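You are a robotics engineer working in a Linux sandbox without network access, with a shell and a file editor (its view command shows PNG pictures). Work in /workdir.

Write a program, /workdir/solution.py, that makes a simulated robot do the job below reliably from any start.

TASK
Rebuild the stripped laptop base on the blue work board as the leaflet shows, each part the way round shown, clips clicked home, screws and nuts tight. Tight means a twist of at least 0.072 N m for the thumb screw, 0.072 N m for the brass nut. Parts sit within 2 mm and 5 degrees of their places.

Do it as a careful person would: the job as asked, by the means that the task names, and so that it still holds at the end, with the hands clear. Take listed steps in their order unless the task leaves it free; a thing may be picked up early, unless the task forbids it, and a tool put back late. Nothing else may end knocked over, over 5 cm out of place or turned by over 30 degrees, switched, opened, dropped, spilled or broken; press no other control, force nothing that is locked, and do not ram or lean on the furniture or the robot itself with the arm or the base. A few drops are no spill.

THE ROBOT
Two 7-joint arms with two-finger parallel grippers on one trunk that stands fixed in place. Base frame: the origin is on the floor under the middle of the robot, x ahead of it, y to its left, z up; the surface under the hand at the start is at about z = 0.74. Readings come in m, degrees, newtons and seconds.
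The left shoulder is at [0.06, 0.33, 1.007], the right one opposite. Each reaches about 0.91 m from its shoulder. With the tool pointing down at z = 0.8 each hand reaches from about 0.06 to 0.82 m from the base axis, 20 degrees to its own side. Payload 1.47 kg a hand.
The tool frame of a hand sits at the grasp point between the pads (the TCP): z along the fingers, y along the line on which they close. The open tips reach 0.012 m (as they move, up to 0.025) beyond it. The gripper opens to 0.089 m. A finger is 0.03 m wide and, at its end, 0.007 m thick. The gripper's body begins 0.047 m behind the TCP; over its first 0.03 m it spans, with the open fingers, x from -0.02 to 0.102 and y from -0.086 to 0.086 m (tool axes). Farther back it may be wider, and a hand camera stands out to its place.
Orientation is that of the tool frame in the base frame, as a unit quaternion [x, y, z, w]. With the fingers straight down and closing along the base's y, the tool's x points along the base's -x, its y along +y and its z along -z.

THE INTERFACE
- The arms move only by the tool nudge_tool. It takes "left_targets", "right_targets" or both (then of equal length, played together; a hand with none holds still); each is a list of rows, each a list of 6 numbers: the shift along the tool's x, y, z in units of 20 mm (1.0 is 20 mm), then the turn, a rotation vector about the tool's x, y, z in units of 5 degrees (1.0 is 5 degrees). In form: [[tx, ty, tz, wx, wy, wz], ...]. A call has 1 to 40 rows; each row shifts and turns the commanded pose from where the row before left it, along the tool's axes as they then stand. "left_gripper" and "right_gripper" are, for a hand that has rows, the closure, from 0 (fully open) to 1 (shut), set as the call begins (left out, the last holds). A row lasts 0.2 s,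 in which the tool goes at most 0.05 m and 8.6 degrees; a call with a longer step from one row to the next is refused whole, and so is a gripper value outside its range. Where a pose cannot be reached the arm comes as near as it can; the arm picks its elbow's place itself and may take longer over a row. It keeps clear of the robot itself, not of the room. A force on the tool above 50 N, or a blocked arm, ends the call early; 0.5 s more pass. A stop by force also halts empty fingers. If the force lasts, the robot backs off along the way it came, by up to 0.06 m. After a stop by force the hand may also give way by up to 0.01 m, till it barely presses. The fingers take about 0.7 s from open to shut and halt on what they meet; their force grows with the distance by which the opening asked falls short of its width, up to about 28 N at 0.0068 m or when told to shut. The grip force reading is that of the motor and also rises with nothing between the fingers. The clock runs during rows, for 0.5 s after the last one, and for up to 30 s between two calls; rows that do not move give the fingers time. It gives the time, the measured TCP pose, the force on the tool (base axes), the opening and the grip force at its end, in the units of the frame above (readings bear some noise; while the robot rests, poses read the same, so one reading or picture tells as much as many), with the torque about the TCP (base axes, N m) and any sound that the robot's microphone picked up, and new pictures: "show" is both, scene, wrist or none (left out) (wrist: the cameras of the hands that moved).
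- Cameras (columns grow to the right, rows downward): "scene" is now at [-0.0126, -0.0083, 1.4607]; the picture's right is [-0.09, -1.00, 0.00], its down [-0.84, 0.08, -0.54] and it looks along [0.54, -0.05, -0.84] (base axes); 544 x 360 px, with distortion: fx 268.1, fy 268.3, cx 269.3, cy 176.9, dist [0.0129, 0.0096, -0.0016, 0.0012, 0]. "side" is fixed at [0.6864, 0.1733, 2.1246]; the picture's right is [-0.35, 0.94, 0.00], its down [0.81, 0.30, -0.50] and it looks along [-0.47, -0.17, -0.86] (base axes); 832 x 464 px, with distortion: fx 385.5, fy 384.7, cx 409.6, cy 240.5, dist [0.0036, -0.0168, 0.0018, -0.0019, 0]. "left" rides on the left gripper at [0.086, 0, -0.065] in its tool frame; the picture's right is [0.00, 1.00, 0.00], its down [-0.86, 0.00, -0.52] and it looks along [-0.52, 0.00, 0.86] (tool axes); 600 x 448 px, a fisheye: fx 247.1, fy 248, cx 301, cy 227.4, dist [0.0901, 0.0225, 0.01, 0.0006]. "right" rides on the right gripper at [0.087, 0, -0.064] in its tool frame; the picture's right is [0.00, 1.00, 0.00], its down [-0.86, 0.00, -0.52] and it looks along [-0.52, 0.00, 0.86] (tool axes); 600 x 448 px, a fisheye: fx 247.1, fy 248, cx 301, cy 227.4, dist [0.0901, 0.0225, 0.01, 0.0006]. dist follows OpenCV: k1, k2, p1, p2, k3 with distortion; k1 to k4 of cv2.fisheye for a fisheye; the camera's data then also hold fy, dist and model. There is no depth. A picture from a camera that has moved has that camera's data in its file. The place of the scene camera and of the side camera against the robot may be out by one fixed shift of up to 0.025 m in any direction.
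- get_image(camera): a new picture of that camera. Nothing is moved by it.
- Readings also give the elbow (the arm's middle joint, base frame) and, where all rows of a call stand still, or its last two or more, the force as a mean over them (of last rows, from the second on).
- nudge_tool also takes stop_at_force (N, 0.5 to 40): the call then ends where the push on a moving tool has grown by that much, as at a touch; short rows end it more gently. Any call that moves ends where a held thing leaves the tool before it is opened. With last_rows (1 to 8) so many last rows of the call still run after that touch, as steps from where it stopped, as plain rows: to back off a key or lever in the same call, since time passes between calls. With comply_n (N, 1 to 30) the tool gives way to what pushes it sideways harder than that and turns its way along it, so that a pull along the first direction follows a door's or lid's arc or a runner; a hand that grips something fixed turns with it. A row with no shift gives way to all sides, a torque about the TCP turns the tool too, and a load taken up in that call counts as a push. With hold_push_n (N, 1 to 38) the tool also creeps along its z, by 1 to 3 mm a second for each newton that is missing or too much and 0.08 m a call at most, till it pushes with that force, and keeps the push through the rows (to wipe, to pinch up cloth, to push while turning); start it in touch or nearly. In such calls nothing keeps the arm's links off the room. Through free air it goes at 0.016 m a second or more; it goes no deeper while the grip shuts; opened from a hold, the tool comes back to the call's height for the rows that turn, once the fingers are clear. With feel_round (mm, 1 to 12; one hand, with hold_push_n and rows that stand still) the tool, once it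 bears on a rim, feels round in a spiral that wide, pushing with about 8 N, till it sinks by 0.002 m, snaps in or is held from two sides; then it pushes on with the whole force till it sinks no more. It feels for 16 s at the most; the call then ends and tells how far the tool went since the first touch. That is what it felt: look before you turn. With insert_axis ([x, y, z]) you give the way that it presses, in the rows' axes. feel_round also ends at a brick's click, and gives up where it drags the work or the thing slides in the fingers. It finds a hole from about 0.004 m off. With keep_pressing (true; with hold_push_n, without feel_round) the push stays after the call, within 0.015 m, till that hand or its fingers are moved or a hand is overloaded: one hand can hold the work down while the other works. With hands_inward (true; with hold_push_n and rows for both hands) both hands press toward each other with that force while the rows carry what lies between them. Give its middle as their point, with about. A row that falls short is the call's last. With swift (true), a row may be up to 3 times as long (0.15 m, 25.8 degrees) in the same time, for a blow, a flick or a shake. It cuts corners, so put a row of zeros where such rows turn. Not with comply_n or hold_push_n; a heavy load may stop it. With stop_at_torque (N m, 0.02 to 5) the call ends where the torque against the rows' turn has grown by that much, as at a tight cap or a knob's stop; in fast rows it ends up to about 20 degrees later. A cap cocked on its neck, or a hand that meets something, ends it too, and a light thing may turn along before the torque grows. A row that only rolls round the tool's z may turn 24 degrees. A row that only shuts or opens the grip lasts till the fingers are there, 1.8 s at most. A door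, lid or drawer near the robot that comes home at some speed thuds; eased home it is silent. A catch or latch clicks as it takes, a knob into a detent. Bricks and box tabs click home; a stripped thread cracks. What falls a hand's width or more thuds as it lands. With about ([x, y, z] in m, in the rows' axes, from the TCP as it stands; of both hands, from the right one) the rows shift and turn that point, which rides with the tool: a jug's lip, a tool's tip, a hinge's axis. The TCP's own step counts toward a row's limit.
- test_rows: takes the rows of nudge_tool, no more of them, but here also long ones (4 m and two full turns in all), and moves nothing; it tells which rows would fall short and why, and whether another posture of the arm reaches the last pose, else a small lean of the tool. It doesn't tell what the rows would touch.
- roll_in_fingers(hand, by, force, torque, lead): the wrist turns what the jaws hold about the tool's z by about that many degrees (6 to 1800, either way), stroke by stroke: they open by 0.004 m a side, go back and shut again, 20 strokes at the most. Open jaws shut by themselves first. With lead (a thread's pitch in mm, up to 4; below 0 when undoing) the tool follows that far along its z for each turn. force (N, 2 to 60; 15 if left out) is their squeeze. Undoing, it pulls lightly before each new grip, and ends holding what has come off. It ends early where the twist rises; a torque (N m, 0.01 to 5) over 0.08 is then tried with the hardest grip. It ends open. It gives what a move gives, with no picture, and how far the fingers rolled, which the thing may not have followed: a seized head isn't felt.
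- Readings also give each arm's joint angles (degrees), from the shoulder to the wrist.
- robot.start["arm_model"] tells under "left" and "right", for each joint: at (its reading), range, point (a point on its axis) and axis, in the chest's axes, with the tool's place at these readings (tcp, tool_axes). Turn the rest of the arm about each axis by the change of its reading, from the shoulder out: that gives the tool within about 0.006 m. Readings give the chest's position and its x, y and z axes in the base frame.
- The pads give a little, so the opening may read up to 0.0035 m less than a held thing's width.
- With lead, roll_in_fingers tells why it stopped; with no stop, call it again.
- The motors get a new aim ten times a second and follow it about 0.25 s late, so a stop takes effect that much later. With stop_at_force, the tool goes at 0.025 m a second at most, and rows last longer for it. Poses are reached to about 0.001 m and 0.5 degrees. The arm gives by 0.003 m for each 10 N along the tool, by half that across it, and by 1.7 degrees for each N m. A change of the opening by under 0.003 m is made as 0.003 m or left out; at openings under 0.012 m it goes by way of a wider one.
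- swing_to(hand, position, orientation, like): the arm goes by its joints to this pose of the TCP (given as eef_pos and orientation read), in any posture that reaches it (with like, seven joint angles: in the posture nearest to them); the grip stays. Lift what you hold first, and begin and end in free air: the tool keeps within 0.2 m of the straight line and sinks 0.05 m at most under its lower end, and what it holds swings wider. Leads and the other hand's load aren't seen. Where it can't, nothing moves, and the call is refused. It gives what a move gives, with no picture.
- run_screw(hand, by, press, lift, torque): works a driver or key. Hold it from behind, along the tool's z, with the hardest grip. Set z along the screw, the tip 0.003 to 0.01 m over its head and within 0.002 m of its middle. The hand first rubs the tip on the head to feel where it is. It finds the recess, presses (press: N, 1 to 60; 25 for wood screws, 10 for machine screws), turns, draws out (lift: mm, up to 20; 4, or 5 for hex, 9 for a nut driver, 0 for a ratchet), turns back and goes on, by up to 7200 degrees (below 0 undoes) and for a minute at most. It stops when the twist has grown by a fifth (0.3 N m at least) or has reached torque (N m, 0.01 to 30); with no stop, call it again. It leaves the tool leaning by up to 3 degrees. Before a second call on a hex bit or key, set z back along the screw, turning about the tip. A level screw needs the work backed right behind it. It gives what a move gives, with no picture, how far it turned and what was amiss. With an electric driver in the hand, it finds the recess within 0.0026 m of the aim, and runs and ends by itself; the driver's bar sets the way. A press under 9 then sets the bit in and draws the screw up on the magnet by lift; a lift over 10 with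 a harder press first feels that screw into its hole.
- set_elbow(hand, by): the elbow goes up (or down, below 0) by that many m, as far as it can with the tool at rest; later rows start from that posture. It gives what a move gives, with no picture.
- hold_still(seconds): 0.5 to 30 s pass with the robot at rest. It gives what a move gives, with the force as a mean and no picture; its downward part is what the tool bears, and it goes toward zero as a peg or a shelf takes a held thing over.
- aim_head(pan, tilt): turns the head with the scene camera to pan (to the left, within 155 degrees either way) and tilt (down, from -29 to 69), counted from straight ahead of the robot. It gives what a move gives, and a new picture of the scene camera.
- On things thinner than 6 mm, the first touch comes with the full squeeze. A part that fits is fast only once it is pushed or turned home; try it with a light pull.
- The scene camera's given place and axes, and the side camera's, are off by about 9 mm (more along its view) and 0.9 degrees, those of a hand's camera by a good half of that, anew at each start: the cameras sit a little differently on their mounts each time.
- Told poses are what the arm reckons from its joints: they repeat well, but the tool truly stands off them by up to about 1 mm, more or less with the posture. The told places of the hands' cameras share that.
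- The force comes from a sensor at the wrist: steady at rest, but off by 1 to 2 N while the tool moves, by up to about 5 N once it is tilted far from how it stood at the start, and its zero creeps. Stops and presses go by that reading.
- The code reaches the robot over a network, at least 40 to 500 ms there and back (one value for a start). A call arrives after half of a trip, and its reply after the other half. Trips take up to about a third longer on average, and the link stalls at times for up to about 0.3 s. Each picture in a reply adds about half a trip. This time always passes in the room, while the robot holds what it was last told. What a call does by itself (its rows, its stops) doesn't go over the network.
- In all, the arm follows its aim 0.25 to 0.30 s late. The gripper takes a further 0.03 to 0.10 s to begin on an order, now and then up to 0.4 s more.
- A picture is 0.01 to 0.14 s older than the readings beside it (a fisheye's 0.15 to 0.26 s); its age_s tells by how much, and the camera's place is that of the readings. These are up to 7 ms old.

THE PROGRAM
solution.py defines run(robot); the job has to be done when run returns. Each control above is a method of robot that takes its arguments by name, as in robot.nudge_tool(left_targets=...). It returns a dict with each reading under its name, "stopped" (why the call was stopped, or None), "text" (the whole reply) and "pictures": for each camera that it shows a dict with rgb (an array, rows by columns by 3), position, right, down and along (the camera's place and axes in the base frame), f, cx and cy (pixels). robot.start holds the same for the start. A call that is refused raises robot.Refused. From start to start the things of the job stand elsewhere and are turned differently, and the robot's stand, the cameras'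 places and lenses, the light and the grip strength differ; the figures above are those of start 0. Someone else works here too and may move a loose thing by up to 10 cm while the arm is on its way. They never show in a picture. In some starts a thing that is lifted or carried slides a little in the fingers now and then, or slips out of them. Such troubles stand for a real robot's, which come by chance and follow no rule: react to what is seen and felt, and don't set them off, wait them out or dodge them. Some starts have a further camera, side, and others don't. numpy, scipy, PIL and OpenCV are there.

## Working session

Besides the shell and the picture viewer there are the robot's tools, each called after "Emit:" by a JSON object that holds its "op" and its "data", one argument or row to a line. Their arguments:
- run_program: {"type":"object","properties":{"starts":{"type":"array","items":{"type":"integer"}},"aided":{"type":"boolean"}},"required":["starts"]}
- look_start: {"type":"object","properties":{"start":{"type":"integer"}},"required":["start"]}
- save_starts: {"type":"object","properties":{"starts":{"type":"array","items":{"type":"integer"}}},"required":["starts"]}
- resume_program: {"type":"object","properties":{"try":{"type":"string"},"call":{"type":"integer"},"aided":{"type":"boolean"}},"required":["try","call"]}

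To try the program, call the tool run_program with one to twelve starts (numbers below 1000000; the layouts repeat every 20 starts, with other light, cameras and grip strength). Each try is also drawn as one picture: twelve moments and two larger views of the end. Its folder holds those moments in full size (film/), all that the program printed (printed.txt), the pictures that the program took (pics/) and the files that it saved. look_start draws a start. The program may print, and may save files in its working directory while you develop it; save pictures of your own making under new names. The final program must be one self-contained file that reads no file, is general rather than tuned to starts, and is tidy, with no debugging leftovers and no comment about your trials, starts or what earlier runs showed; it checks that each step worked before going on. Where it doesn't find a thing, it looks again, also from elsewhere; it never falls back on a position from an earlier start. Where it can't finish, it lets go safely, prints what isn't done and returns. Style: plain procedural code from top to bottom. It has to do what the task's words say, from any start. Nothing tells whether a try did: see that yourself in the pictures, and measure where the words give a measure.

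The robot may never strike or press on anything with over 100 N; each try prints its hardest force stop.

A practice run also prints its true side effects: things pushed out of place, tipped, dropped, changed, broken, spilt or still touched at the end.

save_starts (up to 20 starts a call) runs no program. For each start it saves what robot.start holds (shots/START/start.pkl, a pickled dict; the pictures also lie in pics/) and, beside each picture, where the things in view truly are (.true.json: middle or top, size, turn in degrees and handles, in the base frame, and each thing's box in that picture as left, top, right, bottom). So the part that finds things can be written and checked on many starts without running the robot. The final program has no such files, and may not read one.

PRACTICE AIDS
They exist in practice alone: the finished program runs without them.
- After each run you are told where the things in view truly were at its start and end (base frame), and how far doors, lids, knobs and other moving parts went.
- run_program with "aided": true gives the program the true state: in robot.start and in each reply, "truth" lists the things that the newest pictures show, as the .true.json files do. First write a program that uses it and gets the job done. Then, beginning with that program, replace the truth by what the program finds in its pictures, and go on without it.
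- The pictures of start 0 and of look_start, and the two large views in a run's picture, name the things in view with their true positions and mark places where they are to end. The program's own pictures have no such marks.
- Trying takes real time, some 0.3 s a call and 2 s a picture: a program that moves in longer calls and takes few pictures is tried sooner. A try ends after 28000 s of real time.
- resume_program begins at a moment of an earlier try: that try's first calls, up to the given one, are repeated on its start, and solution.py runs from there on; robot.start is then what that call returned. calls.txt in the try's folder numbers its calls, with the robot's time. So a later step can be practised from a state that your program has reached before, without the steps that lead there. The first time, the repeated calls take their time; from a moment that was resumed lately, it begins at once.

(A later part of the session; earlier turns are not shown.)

```bash
cd /workdir/dev; ls; cmp final_solution.py ../solution.py && echo same; wc -l ../solution.py; cat p9_handle.py
```

```text
ba.py
ba_left.pkl
ba_right.pkl
base.py
build.sh
cams.py
cams_200.pkl
cams_240.pkl
col0.pkl
col1.pkl
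colstat.py
core.py
crop.py
cs2.py
data.py
devhead.py
drift.py
drift2.py
drops.pkl
e1.py
e2.py
e_run.py
ed.py
edges.py
ends.py
fa.txt
fall_a.pkl
fall_b.pkl
fb.txt
final.py
final_solution.py
found008_0.pkl
found008_2.pkl
found008_3.pkl
found008_4.pkl
found008_5.pkl
found008_9.pkl
gt.py
gt008_0.pkl
gt008_2.pkl
gt008_3.pkl
gt008_4.pkl
gt008_5.pkl
gt008_9.pkl
jj.py
jolt.py
jt.py
lg.sh
lint.py
mfit.py
mk.sh
mkrun.py
mkset.py
mot.py
mounts008.pkl
o0.txt
o1.txt
old
p1_geom.py
p2_models.py
p2b_colour.py
p2c_tones.py
p3_fit.py
p4_robot.py
p5_look.py
p5b_fallen.py
p6_calib.py
p7_plan.py
p8_about.py
p9_handle.py
rep.py
rg.sh
rp.py
sd.pkl
sd.py
sl.pkl
sm.py
st315.py
t.py
t1.py
t2.py
t2h.py
tc.py
td.py
tdrag.py
tf.py
tfall.py
tj.py
tj2.py
tk.py
ts.py
tsl.py
tsl2.py
tsl3.py
tsl4.py
view.py
x315.txt
xj.txt
z_run.py
same
2426 ../solution.py
# ---------------------------------------------------------------- taking things

def look_at(hand, thing):
    return account_for([look(hand)], thing)[0]


def above(hand, thing, tool, back=70):
    """A pose with the camera close over a thing, or less far back, and the wrist turned as nearly as can be like the given tool's."""
    height = max(corners_of(SHAPES[thing["name"]], thing["pose"])[:, 2].max(), level_of_board() + 15) + 42
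    over = shift(*centre_of(thing)[:2], height) @ turn("z", yaw_of(tool @ DOWN)) @ DOWN
    poses = {angle: over @ turn("z", angle) @ shift(-back, 0, 0) for angle in range(-120, 121, 30)}

    def cost(angle):
        pose = poses[angle]
        return math.dist(pose[:3, 3], within_reach(hand, pose)[:3, 3]) + abs(angle) / 3 + 5 * max(abs(wrist_angle(hand, pose) - 180) - 168, 0)

    return clear_of_things(within_reach(hand, poses[min(poses, key=cost)]), FULL_GAP, 10)


def look_round(hand, thing):
    """Pictures of a small thing from all sides."""
    views, wrists = [], (35, 130, 230, 325)
    for wrist in wrists if present_wrist_angle(hand) < 180 else wrists[::-1]:
        pose = upright(hand, middle_of(thing["name"], thing["pose"]) + [0, 0, 48], wrist)
        travel(hand, clear_of_things(within_reach(hand, pose), FULL_GAP, 12), height=62)
        views.append(look_at(hand, thing))
    return views


def credible(sighting, allowance):
    """Whether a close look shows a thing well enough; among the many shapes inside the base that takes more."""
    x, y, _ = carry(inverse(world["base"]["pose"]), middle_of(sighting["name"], sighting["pose"]))
    return sighting["rating"] + allowance > (1.6 if abs(x) < 105 and abs(y) < 150 else 0.6)


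def size_up(thing, hand, tool):
    """Takes first pictures of a thing: one from above, and more if it has fallen or is in doubt. Returns them, or None if it isn't there."""
    views = []
    park(other_hand(hand))
    for back in (70, 5) if thing["fallen"] else (70,):
        travel(hand, above(hand, thing, tool, back), FULL_GAP)
        views.append(look_at(hand, thing))
    sighting = examine(thing, views)
    if thing["name"] in ("jack", "nut", "speaker") and credible(sighting, 0) and (sighting["rating"] < 3.5 or tilt_of(sighting["pose"]) > 30):
        thing.update(sighting)
        views += look_round(hand, thing)
        sighting = examine(thing, views)
    if not credible(sighting, 0.8 * (len(views) > 2)):
        return None
    thing.update(sighting)
    return views


def stand_over(thing, seat, hand, views):
    """Brings a hand right over a thing, with a look at each stop. Returns the plan, or None if the thing isn't there any more."""
    name = thing["name"]
    for moves in range(4):
        plan = plan_grasp(thing, seat, [hand])
        if plan is None:
            return None
        ready = clear_of_things(plan["tool"] @ shift(0, 0, -22), plan["gap"] + 25, 4)
        note("plan", plan["hand"], plan["purpose"], plan["held"], plan["gap"], plan["cost"], plan["grounded"], plan["crowded"])
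        if moves and close(ready, tool_pose(hand), 8, 12):
            break
        travel(hand, ready, min(plan["gap"] + 25, FULL_GAP), height=62)
        if not close(ready, tool_pose(hand), 6, 4):
            note("UNREACHED", inverse(ready) @ tool_pose(hand))
            world["unreached"].append((hand, plan["tool"]))
        if moves < 3:
            views.append(look_at(hand, thing))
            sighting = examine(thing, views)
            if not credible(sighting, 0.8) or agreement_with(name, sighting["pose"], views[-1]) < 0.25 and not thing.get("doubted"):
                return None
            thing.update(sighting)
    move({hand: [ready @ shift(0, 0, 3)]}, {hand: plan["gap"]}, stride=4, rest=1)
    return plan


def approach(thing, seat):
    """Looks closely at a thing till the better hand stands right over it, ready to take it. Returns the plan, or None."""
    hand = min(HANDS, key=lambda hand: strain(hand, upright(hand, centre_of(thing), 180)))
    plan = plan_grasp(thing, seat, HANDS)
    for doubted in (False, True):
        hand, tool = (plan["hand"], plan["tool"]) if plan else (hand, upright(hand, centre_of(thing), 180))
        views = size_up(thing, hand, tool)
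        if views is None:
            return None
        plan = plan_grasp(thing, seat, HANDS)
        mine = plan if plan is None or plan["hand"] == hand else plan_grasp(thing, seat, [hand])
        if plan and (doubted or mine["cost"] < plan["cost"] + 10):
            thing["doubted"] = doubted
            if ready := stand_over(thing, seat, hand, views):
                return ready
        note("AGAIN")
        thing["fallen"] = True
    return None


def holds(plan):
    return max(plan["width"] - 3, 0.8) < gap_of(plan["hand"]) < plan["width"] + 2 and plan["hand"] not in world["slipped"]


def seen_in_hand(thing, grip, view):
    """The pose in the tool's frame at which a view shows a held thing, and how well it agrees."""
    view = {**view, "blockers": view["blockers"][:1]}
    pose, agreement = fit(SHAPES[thing["name"]], view["tool"] @ grip, [view], [2, 0.5, 1.5, 1, 3, 1], (6, 3, 2, 1.5), view["tool"])
    return inverse(view["tool"]) @ pose, agreement


def surface_of(thing, grip, view):
    """Points on a held thing, in its own frame, and the tones that a view shows there."""
    pose = view["tool"] @ grip
    rows, columns, _, distances = covered(SHAPES[thing["name"]], pose, view, 2, view["blockers"][:1])
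    points = carry(view["pose"], world["rays"][view["camera"]][rows, columns] * distances[:, None])
    return carry(inverse(pose), points), view["tones"][rows, columns]


def unlikeness(surface, grip, view):
    """How little a view shows a held thing's surface where a grip puts it: from 0, just alike, to 1, unrelated."""
    points = carry(view["tool"] @ grip, surface[0])
    seen = in_sight(view, points)
    if seen.sum() < 0.3 * len(seen) + 5:
        return 1.0
    now, before = sample(view["tones"], project(view, points[seen])[None])[0], surface[1][seen]
    return 1 - float(unit((now - now.mean(0)).ravel()) @ unit((before - before.mean(0)).ravel()))


def lower_round(thing, plan):
    """Lowers the open fingers round a thing. Tells whether they got there.

    Beside a thing that is thin or low they feel for the ground, and beside the heat sink's pipe for its plate."""
    beyond = 4 if thing["name"] == "heat sink" else 2.5 * plan["grounded"]
    short = advance(plan["hand"], plan["tool"] @ shift(0, 0, beyond), 4, 4) - beyond
    note("down", short, (inverse(plan["tool"]) @ tool_pose(plan["hand"]))[:3, 3], gap_of(plan["hand"]), reading(plan["hand"], "force"))
    arrived = short < max(beyond - 0.5, 2)
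    if arrived and beyond and short > 0.7 - beyond:
        plan["tool"] = plan["tool"] @ shift(0, 0, -short)
    return arrived


def shut(thing, plan):
    """Shuts the fingers on a thing; on the ground they press down meanwhile, so that they don't ride up over its edge."""
    hand, start, presses = plan["hand"], aim_of(plan["hand"]), plan["grounded"] and thing["name"] in LIGHTLY_HELD
    world["slipped"].discard(hand)
    if presses:
        move({hand: [pushed(hand, start, 1.5)]})
        note("preload", reading(hand, "force"))
    for squeeze in (2, 8) if thing["name"] in LIGHTLY_HELD else (8,):
        set_gap(hand, max(plan["width"] - squeeze, 0))
    if presses:
        note("pinched", gap_of(hand), (tool_pose(hand) - start)[:3, 3], reading(hand, "force"))
        move({hand: [start]})


def take(thing, plan):
    """Takes hold of a thing, and notes how it sits in the hand. Tells whether it holds."""
    hand = plan["hand"]
    if lower_round(thing, plan):
        shut(thing, plan)
        error = inverse(tool_pose(hand)) @ plan["tool"]
        note("shut", error, gap_of(hand), reading(hand, "force"), reading(hand, "grasp_force"))
        if holds(plan):
            view = look(hand)
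            plan["grip"] = shift(error[0, 3], 0, error[2, 3]) @ turn("y", rotation_of(error)[1]) @ inverse(plan["held"])
            plan["seen"] = seen_in_hand(thing, plan["grip"], view)[0]
            plan["surface"] = surface_of(thing, plan["seen"], view)
            note("in hand", (plan["seen"] - plan["grip"])[:3, 3], rotation_of(plan["seen"] @ inverse(plan["grip"])))
            thing.update(pose=plan["pose"], guessed=False, fumbles=0)
            world["snapped"] = False
            return True
        set_gap(hand, plan["gap"])
    world["failed"].append((plan["tool"], plan["gap"]))
    thing.update(misses=thing["misses"] + (0.3 if thing["rating"] > 3 else 1), fumbles=thing["fumbles"] + 1, fallen=True)
    world["upset"] = True
    withdraw(hand, 30)
    return False


def drag(thing, hand):
    """Drags a thing that the fingers can't get round a little way, under their tips."""
    tool, way = plan_drag(thing, hand)
    travel(hand, clear_of_things(tool @ shift(0, 0, -8), 0, 2), 0, height=62)
    if move({hand: [tool @ shift(0, 0, 6)]}, stride=2, stop_at_force=3)["stopped"]:
        start = pushed(hand, aim_of(hand), 1.5)
        move({hand: [start]})
        note("drag", (start - tool)[2, 3], way, reading(hand, "force"))
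        move({hand: [shift(*way) @ start]}, stride=2, hold_push_n=5, stop_at_force=14)
        note("dragged", (aim_of(hand) - start)[:3, 3], reading(hand, "force"))
        thing["pose"] = shift(*(aim_of(hand) - start)[:3, 3] / 2) @ thing["pose"]
    thing.update(fumbles=0, fallen=True)
    world["failed"] = [(tool, 0)]
    withdraw(hand, 30)


def still_held(thing, plan):
    """Notes where a held thing now is, or where it was lost. Tells whether it is still in the hand."""
    thing["pose"] = tool_pose(plan["hand"]) @ plan["grip"]
    if not holds(plan):
        note("LOST", thing["name"], thing["pose"], gap_of(plan["hand"]))
        thing["lost"] = world["upset"] = True
    return holds(plan)


def bring(thing, plan, pose):
    """Carries a held thing to a pose of the tool or just above it, or lets it go if it is fast. Tells whether it is still held."""
    hand, start = plan["hand"], aim_of(plan["hand"])
    heaviest = min(reading(hand, "force")[2], 0) - (8 if thing["name"] == "battery" else 3.5)
    stopped = move({hand: [start @ shift(0, 0, -12)]}, stride=4, stop_at_force=12)["stopped"]
    if holds(plan) and (stopped or reading(hand, "force")[2] < heaviest):
        note("FAST", reading(hand, "force"))
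        move({hand: [start]}, stride=3)
        thing.update(misses=thing["misses"] + 1, fast=True)
        release(plan)
        return False
    if still_held(thing, plan):
        travel(hand, pose, load=(thing, plan))
    return still_held(thing, plan)


def release(plan):
    set_gap(plan["hand"], min(plan["width"] + 4.5, FULL_GAP))
    withdraw(plan["hand"], 24, 2)


def lay_down(thing, plan, seat):
    """Lays a held thing on a free part of the board. A flat one that is held on edge is leaned, so that it topples face up."""
    name, hand = thing["name"], plan["hand"]
    place = free_place(thing, hand, seat)
    lying = laid_flat(name, upright(hand, place, 100 if present_wrist_angle(hand) < 180 else 260) @ plan["grip"])
    if abs(lying[2, 2]) < 0.5 and np.ptp(corners_of(SHAPES[name])[:, 2]) <= OFFERED + 3:
        lying = spin(20 * np.cross(lying[:3, 2], [0, 0, 1])) @ lying
    lying = shift(*(place - middle_of(name, lying))[:2], place[2] - corners_of(SHAPES[name], lying)[:, 2].min()) @ lying
    pose = lying @ inverse(plan["grip"])
    if bring(thing, plan, shift(0, 0, 14) @ pose):
        height = corners_of(SHAPES[name], thing["pose"])[:, 2].min() - place[2]
        move({hand: [shift(0, 0, -height - 0.5) @ aim_of(hand)]}, stride=3, stop_at_force=4)
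        note("laid", (tool_pose(hand) - pose)[:3, 3], reading(hand, "force"))
        if still_held(thing, plan):
            thing["fallen"] = True
            release(plan)


def hand_over(thing, plan, seat):
    """Turns a held thing's top toward the other hand, which takes it from there. Returns that hand's plan, or None."""
    name, giver, taker = thing["name"], plan["hand"], other_hand(plan["hand"])
    inverted = plan["grip"][2, 2] > 0.5
    beside = min((on_board(-30, y, 72) for y in (235, -235)), key=lambda point: abs(point[1]))
    place, yaw, lean, across = ([430, 0, level_of_board() + 190], 90, 90, [1, 0, 0]) if inverted else (beside, -90, -35, [0, 0, -1])
    offering = shift(*place) @ turn("z", yaw * side_of(giver)) @ DOWN @ turn("y", lean)
    if not bring(thing, plan, within_reach(giver, offering @ turn("y", -lean))):
        return None
    travel(giver, offering, load=(thing, plan))
    note("offering", inverse(offering) @ tool_pose(giver), reading(giver, "joint angles"))
    if not (still_held(thing, plan) and close(tool_pose(giver), offering, 40, 6)):
        lay_down(thing, plan, seat)
        return None
    held = frame([0, 0, 0], [0, 0, -1], plan["grip"][:3, :3].T @ across)
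    corners = corners_of(SHAPES[name], inverse(held))
    top = corners[corners[:, 2] < corners[:, 2].min() + TAKEN]
    width, views, (x, y, _) = np.ptp(top[:, 1]), [], (top.min(0) + top.max(0)) / 2
    if np.ptp(corners[:, 2]) < OFFERED:
        x = 2 * x - (inverse(held) @ plan["held"])[0, 3]
    held = held @ shift(x, y, top[:, 2].min() + TAKEN - tip_length(width - 1))
    posture = [15, 14, 0, 140, 98, 85, -154] if inverted else [40, 35, -25, 105, 85, 60, -130]
    swing(taker, thing["pose"] @ held @ shift(-45, 0, -90), posture)
    for x, z in ((-45, -30), (0, -22)):
        travel(taker, thing["pose"] @ held @ shift(x, 0, z), min(width + 33, FULL_GAP))
        views.append(look(taker))
        thing["pose"], agreement = fit(SHAPES[name], thing["pose"], views, [3, 3, 3, 1, 1, 0.01], (9, 5, 3, 1.5), thing["pose"],
                                       [(fingers(gap_of(giver), 0.6), tool_pose(giver))])
        note("offered", (inverse(tool_pose(giver)) @ thing["pose"] - plan["grip"])[:3, 3], agreement, inverse(thing["pose"] @ held) @ tool_pose(taker))
    direct = name in THREADED and best_turn(name, taker, seat, held, 315)[0] < 25
< truncated lines 375-419 >
...tion_of(seen @ inverse(plan["grip"])), agreement)
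        if agreement > 0.3:
            plan["grip"] = seen


def start_thread(hand):
    """Turns a screw or nut that stands on its thread by most of a turn. Tells whether it then holds against a light pull."""
    start = aim_of(hand)
    down = pushed(hand, start, 2.5)
    play({hand: [start] + [down @ turn("z", angle) for angle in np.arange(0, present_wrist_angle(hand) - 40, 15)]}, stop_at_torque=0.15)
    note("turned", inverse(start) @ tool_pose(hand), reading(hand, "force"), reading(hand, "moment"))
    end = shift(*(start - down)[:3, 3]) @ aim_of(hand)
    move({hand: [end @ shift(0, 0, -2.5)]}, stride=2.5, rest=2)
    pull = -reading(hand, "force")[2]
    note("pulled", inverse(start) @ tool_pose(hand), reading(hand, "force"))
    move({hand: [end]})
    return pull > 1.2


def put(thing, step, plan):
    """Brings a held part on to its seat and lets it go there. Tells whether it did."""
    name, hand = thing["name"], plan["hand"]
    entry, force, landing = ENTRIES[name]
    wrist = 315 if name in THREADED else present_wrist_angle(hand)
    turned = turn("z", best_turn(name, hand, seat_of(step), inverse(plan["grip"]), wrist)[1])

    def goal(height):
        return shift(0, 0, height) @ seat_of(step) @ turned @ inverse(plan["grip"])

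    def offset():
        return inverse(seat_of(step) @ turned) @ tool_pose(hand) @ plan["grip"]

    for attempt in range(2):
        if not bring(thing, plan, within_reach(hand, goal(entry + 9) @ shift(-50, 0, 0))):
            return False
        views = [look(hand)]
        move({hand: skimming(goal(entry + 7), thing, plan) + [goal(entry + 7)]}, stride=25, rest=2)
        if not still_held(thing, plan):
            return False
        views.append(look(hand))
        follow_slip(thing, plan, views[-1], attempt > 0 or name == "mainboard")
        for view in views:
            view["blockers"].append((SHAPES[name], view["tool"] @ plan["grip"]))
        refit_host(step, views)
        move({hand: [goal(entry + 3), goal(-4)]}, stride=1.5, stop_at_force=force)
        note("touch", offset(), reading(hand, "force"), reading(hand, "moment"), gap_of(hand))
        if (offset()[2, 3] > landing or attempt and name in THREADED) and holds(plan) and name not in LIGHTLY_HELD:
            stay(hand, 3, hold_push_n=force + 1, feel_round=2.5)
            note("felt", offset(), reading(hand, "force"))
            stay(hand, 3, hold_push_n=1)
            note("eased", offset(), reading(hand, "force"))
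        landed = offset()[2, 3] <= landing or world["snapped"]
        thing["fast"] = name in THREADED and landed and holds(plan) and start_thread(hand)
        if not holds(plan) or landed and (name not in THREADED or thing["fast"]):
            release(plan)
            thing["pose"] = seat_of(step) @ turned
            return True
    thing["upended"] = name == "nut" and landed
    lay_down(thing, plan, seat_of(step))
    return False


def seated(thing, step, height=None):
    """Whether a part lies in its seat, or so near that pressing or screwing brings it home."""
    name, error = thing["name"], inverse(seat_of(step)) @ thing["pose"]
    twist = 0 if name in ROUND else wrap(yaw_of(error), 180 if name in TURNS else 360)
    height = height or (4.5 if name in THREADED else 3.5 if name in PRESSES else 2)
    return (math.hypot(*error[:2, 3]) <= (2 if name in CLIPPED else 1.6) and -3 < error[2, 3] <= height
            and abs(twist) <= 3.5 and tilt_of(error) <= 7)


def inspect(thing, step, hand):
    """Looks from two sides at a part under the hand, and notes its pose. Tells whether the pictures show it clearly."""
    name, views = thing["name"], [look_at(hand, thing)]
    travel(hand, above(hand, thing, upright(hand, thing["pose"][:3, 3], easy_wrist(hand))), FULL_GAP, height=62)
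    views.append(look_at(hand, thing))
    refit_host(step, views, [(SHAPES[name], thing["pose"])])
    sighting = rated(name, thing["pose"], views, [2, 2, 2, 2, 2, 3], (8, 4, 2, 1.5))
    note("CHECK", name, inverse(seat_of(step)) @ sighting["pose"], sighting["agreement"], sighting["rating"], true_place(name, sighting["pose"]))
    if sighting["agreement"] < 0.3 or sighting["rating"] < 1 or reversed_in(name, sighting["pose"], views):
        return False
    thing["pose"] = sighting["pose"]
    return True


def over_seat(step, hand, bearing, gap, height):
    """The pose with the fingertips at a height over a seat and closing along a bearing, the easier way round."""
    poses = [seat_of(step) @ shift(0, 0, height + tip_length(gap)) @ turn("z", bearing + 90 + flip) @ DOWN for flip in (0, 180)]
    return min(poses, key=lambda pose: effort(hand, pose))


def press(step, hand, stages):
    """Presses a part down with the fingertips, harder at each stage of force and stride, till it snaps in."""
    bearing, gap, top = PRESSES[step[0]]
    pose = over_seat(step, hand, bearing, gap, top)
    start = pushed(hand, pose, -4)
    travel(hand, start @ shift(0, 0, -6), gap, 3, 62)
    for force, stride in stages:
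        if not world["snapped"]:
            move({hand: [start, pushed(hand, pose, 36)]}, stride=stride, stop_at_force=force)
            note("pressed", force, (tool_pose(hand) - pose)[:3, 3], reading(hand, "force"))
    withdraw(hand, 24, 2)


def run_down(hand, point, strokes):
    """Turns a screw or nut between the fingertips by long strokes of the wrist, till it resists. Returns how far."""
    turned = 0
    for _ in range(strokes):
        roll(hand, point, 310, 19)
        reply = roll(hand, point, 50, 10, stop_at_torque=0.1)
        note("stroke", present_wrist_angle(hand), tool_pose(hand)[:3, 3] - point, gap_of(hand), reading(hand, "force"), reading(hand, "moment"))
        turned += 310 - present_wrist_angle(hand)
        if reply["stopped"] or gap_of(hand) < 10.6:
            break
    return turned


def set_round_head(hand, point, wrist, gap, offset=0):
    """Lowers the open fingertips round a screw or nut till they nearly touch what stands beside it. Returns the point reached."""
    travel(hand, upright(hand, point + [0, 0, 18], wrist) @ shift(offset, 0, 0), gap, 3, 62)
    touched = move({hand: [upright(hand, point - [0, 0, 2], wrist) @ shift(offset, 0, 0)]}, stride=2, stop_at_force=3)["stopped"]
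    note("set", touched, tool_pose(hand)[2, 3] - point[2], reading(hand, "force"), reading(hand, "joint angles"))
    return np.r_[point[:2], max(tool_pose(hand)[2, 3] + 0.8, point[2] + 0.2) if touched else point[2] + 1]


def free_sweep(hand, point):
    """The offset and the wrist angles of the longest stroke round a point that the edges of the fingertips have room for."""
    wrists, sweeps = np.arange(40, 321, 3), []
    for offset in (9, -9):
        tips = np.array([carry(upright(hand, point, wrist) @ shift(offset, 0, 0), finger_points(10, 16.5, 0)) for wrist in wrists])
        free = (highest_near(tips, built(), 1) < tips[..., 2] + 0.8).all(1)
        sweeps += [(offset, part) for part in np.split(np.where(free, wrists, 0), np.flatnonzero(np.diff(free)) + 1) if part[0]]
    return max(sweeps, key=lambda sweep: len(sweep[1]), default=(9, wrists[:1]))


def twist_at(hand, offset):
    """The torque with which a screw, offset from the tool's point along its x, resists the fingers."""
    return reading(hand, "moment")[2] + np.cross(offset / 1000 * tool_pose(hand)[:3, 0], reading(hand, "force"))[2]


def tighten_by_edges(step, hand):
    """Tightens a screw that has a tall neighbour, by short strokes with the edges of the fingertips. Tells whether it is tight.

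    A tight screw stops a stroke early, or the fingers slip round it and stay twisted. If they climb off it, the strokes get shorter."""
    head, point, resisted = seat_of(step)[:3, 3] + [0, 0, 5 + tip_length(12)], None, []
    offset, wrists = free_sweep(hand, head)
    note("sweep", offset, wrists[0], wrists[-1])
    while len(wrists) > 9 and len(resisted) < 36 and sum(resisted[-7:]) < 5:
        if point is None:
            point = set_round_head(hand, head, np.median(wrists), 16.5, offset)
        roll(hand, point, wrists[-1], 16.5, offset)
        world["aims"].pop(hand)
        untwisted = twist_at(hand, offset)
        note("back", present_wrist_angle(hand), reading(hand, "force"), reading(hand, "moment"))
        stopped = "torque grew" in roll(hand, point, wrists[0], 4, offset, stop_at_torque=0.12)["text"]
        note("edge", wrists[-1] - present_wrist_angle(hand), (tool_pose(hand) @ shift(-offset, 0, 0))[:3, 3] - point, gap_of(hand), reading(hand, "force"), reading(hand, "moment"))
        if gap_of(hand) < 10.6:
            let_go_of_head(hand)
            point, wrists = None, wrists[3:-3]
        elif stopped:
            resisted.append(wrists[-1] - present_wrist_angle(hand) < 40)
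        else:
            resisted.append(len(resisted) > 13 and twist_at(hand, offset) > untwisted + 0.055)
    return sum(resisted) >= 3


def tighten_by_rolling(hand, point):
    """Turns a screw or nut till it is tight, and tries that once more from another side. Tells whether it is.

    If it resists too soon, the fingertips may have caught on something beside it, and they go a little higher."""
    turned, stops, doubts = 0, 0, 2
    for wrist in (200, 150) * 3:
        if not stops:
            turned += run_down(hand, point, 8 if turned < 700 else 2)
        roll(hand, point, wrist, 19)
        text = ask("roll_in_fingers", hand=hand, by=120, force=25, torque=0.12, lead=0.05)["text"]
        note("rolled", turned, tool_pose(hand)[:3, 3] - point, gap_of(hand), reading(hand, "force"), reading(hand, "joint angles"))
        rolled = re.search(r"fingers rolled: (-?[\d.]+)", text)
        stops = (2 if stops and float(rolled[1]) < 30 else 1) if rolled and "twist" in text else 0
        if stops and turned < 700 and doubts:
            point, stops, doubts = point + [0, 0, 0.4], 0, doubts - 1
        if stops == 2 or "nothing" in text:
            break
    return stops == 2


def tighten(step, hand):
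    """Screws home a screw or nut that stands on its thread. Tells whether it is tight."""
    seat = seat_of(step)
    swept = carry(seat, [(*point, 0) for radius in (12, 18, 24) for point in arc(0, 0, radius, 0, 355, 72)])
    height = max(heights_under(swept, built()).max() - seat[2, 3], 4)
    point = set_round_head(hand, seat[:3, 3] + [0, 0, height + tip_length(12)], easy_wrist(hand), 19)
    if height > 6.6:
        run_down(hand, point, 3)
        let_go_of_head(hand)
        tight = tighten_by_edges(step, hand)
    else:
        tight = tighten_by_rolling(hand, point)
    let_go_of_head(hand)
    return tight


def let_go_of_head(hand):
    set_gap(hand, 16.5)
    withdraw(hand, 20)


def screw_home(thing, step, hand, fast):
    """Tightens a screw or nut, if need be once more with the nearer hand. Tells whether it is tight, or else still in its seat."""
    nearer = min(HANDS, key=lambda hand: from_shoulder(hand, seat_of(step)[:3, 3])[0])
    for hand in (hand, nearer):
        if tighten(step, hand):
            return True
        note("NOT TIGHT")
        park(other_hand(nearer))
        travel(nearer, above(nearer, thing, upright(nearer, centre_of(thing), 180), 5), FULL_GAP)
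        if not (inspect(thing, step, nearer) and seated(thing, step) or fast):
            return False
    world["doubts"].append(step)
    return True


def secure(thing, step, hand):
    """Looks whether a part is in its seat, and presses or screws it home. Tells whether it is home."""
    name, fast = thing["name"], thing.pop("fast", False)
    if not (fast and name in THREADED or inspect(thing, step, hand) and seated(thing, step)):
        return False
    if name in THREADED:
        return screw_home(thing, step, hand, fast)
    if name in CLIPPED:
        if not world["snapped"]:
            press(step, hand, ((26, 3), (38, 2), (40, 4)))
        thing["loose_in_seat"] = not (world["snapped"] or fast and seated(thing, step, 1))
    elif name in PRESSES and not seated(thing, step, 1):
        press(step, hand, ((8, 2),))
        thing["loose_in_seat"] = not (inspect(thing, step, hand) and seated(thing, step, 1.6))
    return not thing.get("loose_in_seat")


def in_seat(thing, step):
    """Whether a part that is found at its seat needs no more than pressing or screwing home."""
    loose = thing.pop("loose_in_seat", False)
    thing["fast"] = thing.get("fast") and math.dist(thing["pose"][:2, 3], seat_of(step)[:2, 3]) < 5
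    return thing["fast"] or seated(thing, step) and not loose


def next_part(step, leads):
    """The loose part for a step: the nearest to its seat, unless that has often been missed. None if there is none.

    While fewer parts of the kind are known than are needed, it takes up one of the leads."""
    def loose():
        return [thing for thing in world["things"] if thing["name"] == step[0] and not thing.get("fitted")]

    needed = sum(later[0] == step[0] for later in STEPS[STEPS.index(step):])
    if sum(thing["misses"] < 3 for thing in loose()) < needed:
        world["things"] += [{**lead, "guessed": True, "fallen": True} for lead in itertools.islice(leads, 1)]
    return min(loose(), key=lambda thing: math.dist(thing["pose"][:2, 3], seat_of(step)[:2, 3]) + 1000 * (thing["misses"] // 3), default=None)


def move_part(thing, step, plan):
    """Takes a part, and puts it on its seat or where it is better had. Returns the hand that seated it, or None."""
    if thing["name"] in DRAGGED and thing["rating"] > 2.5 and thing["fumbles"] >= 2 - plan["crowded"]:
        drag(thing, plan["hand"])
        return None
    if not take(thing, plan):
        return None
    if plan["purpose"] == "hand over":
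        plan = hand_over(thing, plan, seat_of(step))
    if plan and plan["purpose"] == "move":
        lay_down(thing, plan, seat_of(step))
    elif plan and put(thing, step, plan):
        return plan["hand"]
    return None


def do_step(step):
    """Finds a part and fits it, beginning anew from wherever it lies if something goes wrong. Tells whether it did."""
    name, before = step[0], overview(min(HANDS, key=lambda hand: math.dist(tool_pose(hand)[:3, 3], on_board(0, 0, 0))))
    leads, deadline = look_for(name, seat_of(step)[:3, 3], before), world["readings"]["time"] + PATIENCE
    world.update(snapped=False, upset=False, failed=[], unreached=[])
    while world["readings"]["time"] < deadline:
        thing = next_part(step, leads)
        if thing is None:
            return False
        plan = approach(thing, seat_of(step))
        hand = plan and (plan["hand"] if in_seat(thing, step) else move_part(thing, step, plan))
        if hand and secure(thing, step, hand):
            thing["fitted"] = True
            return True
        if plan is None or thing.get("lost"):
            world["things"] = all_but(thing)
            if not thing.get("guessed"):
                leads = look_for(name, centre_of(thing), before)
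        thing["fallen"] = True
    return False
```

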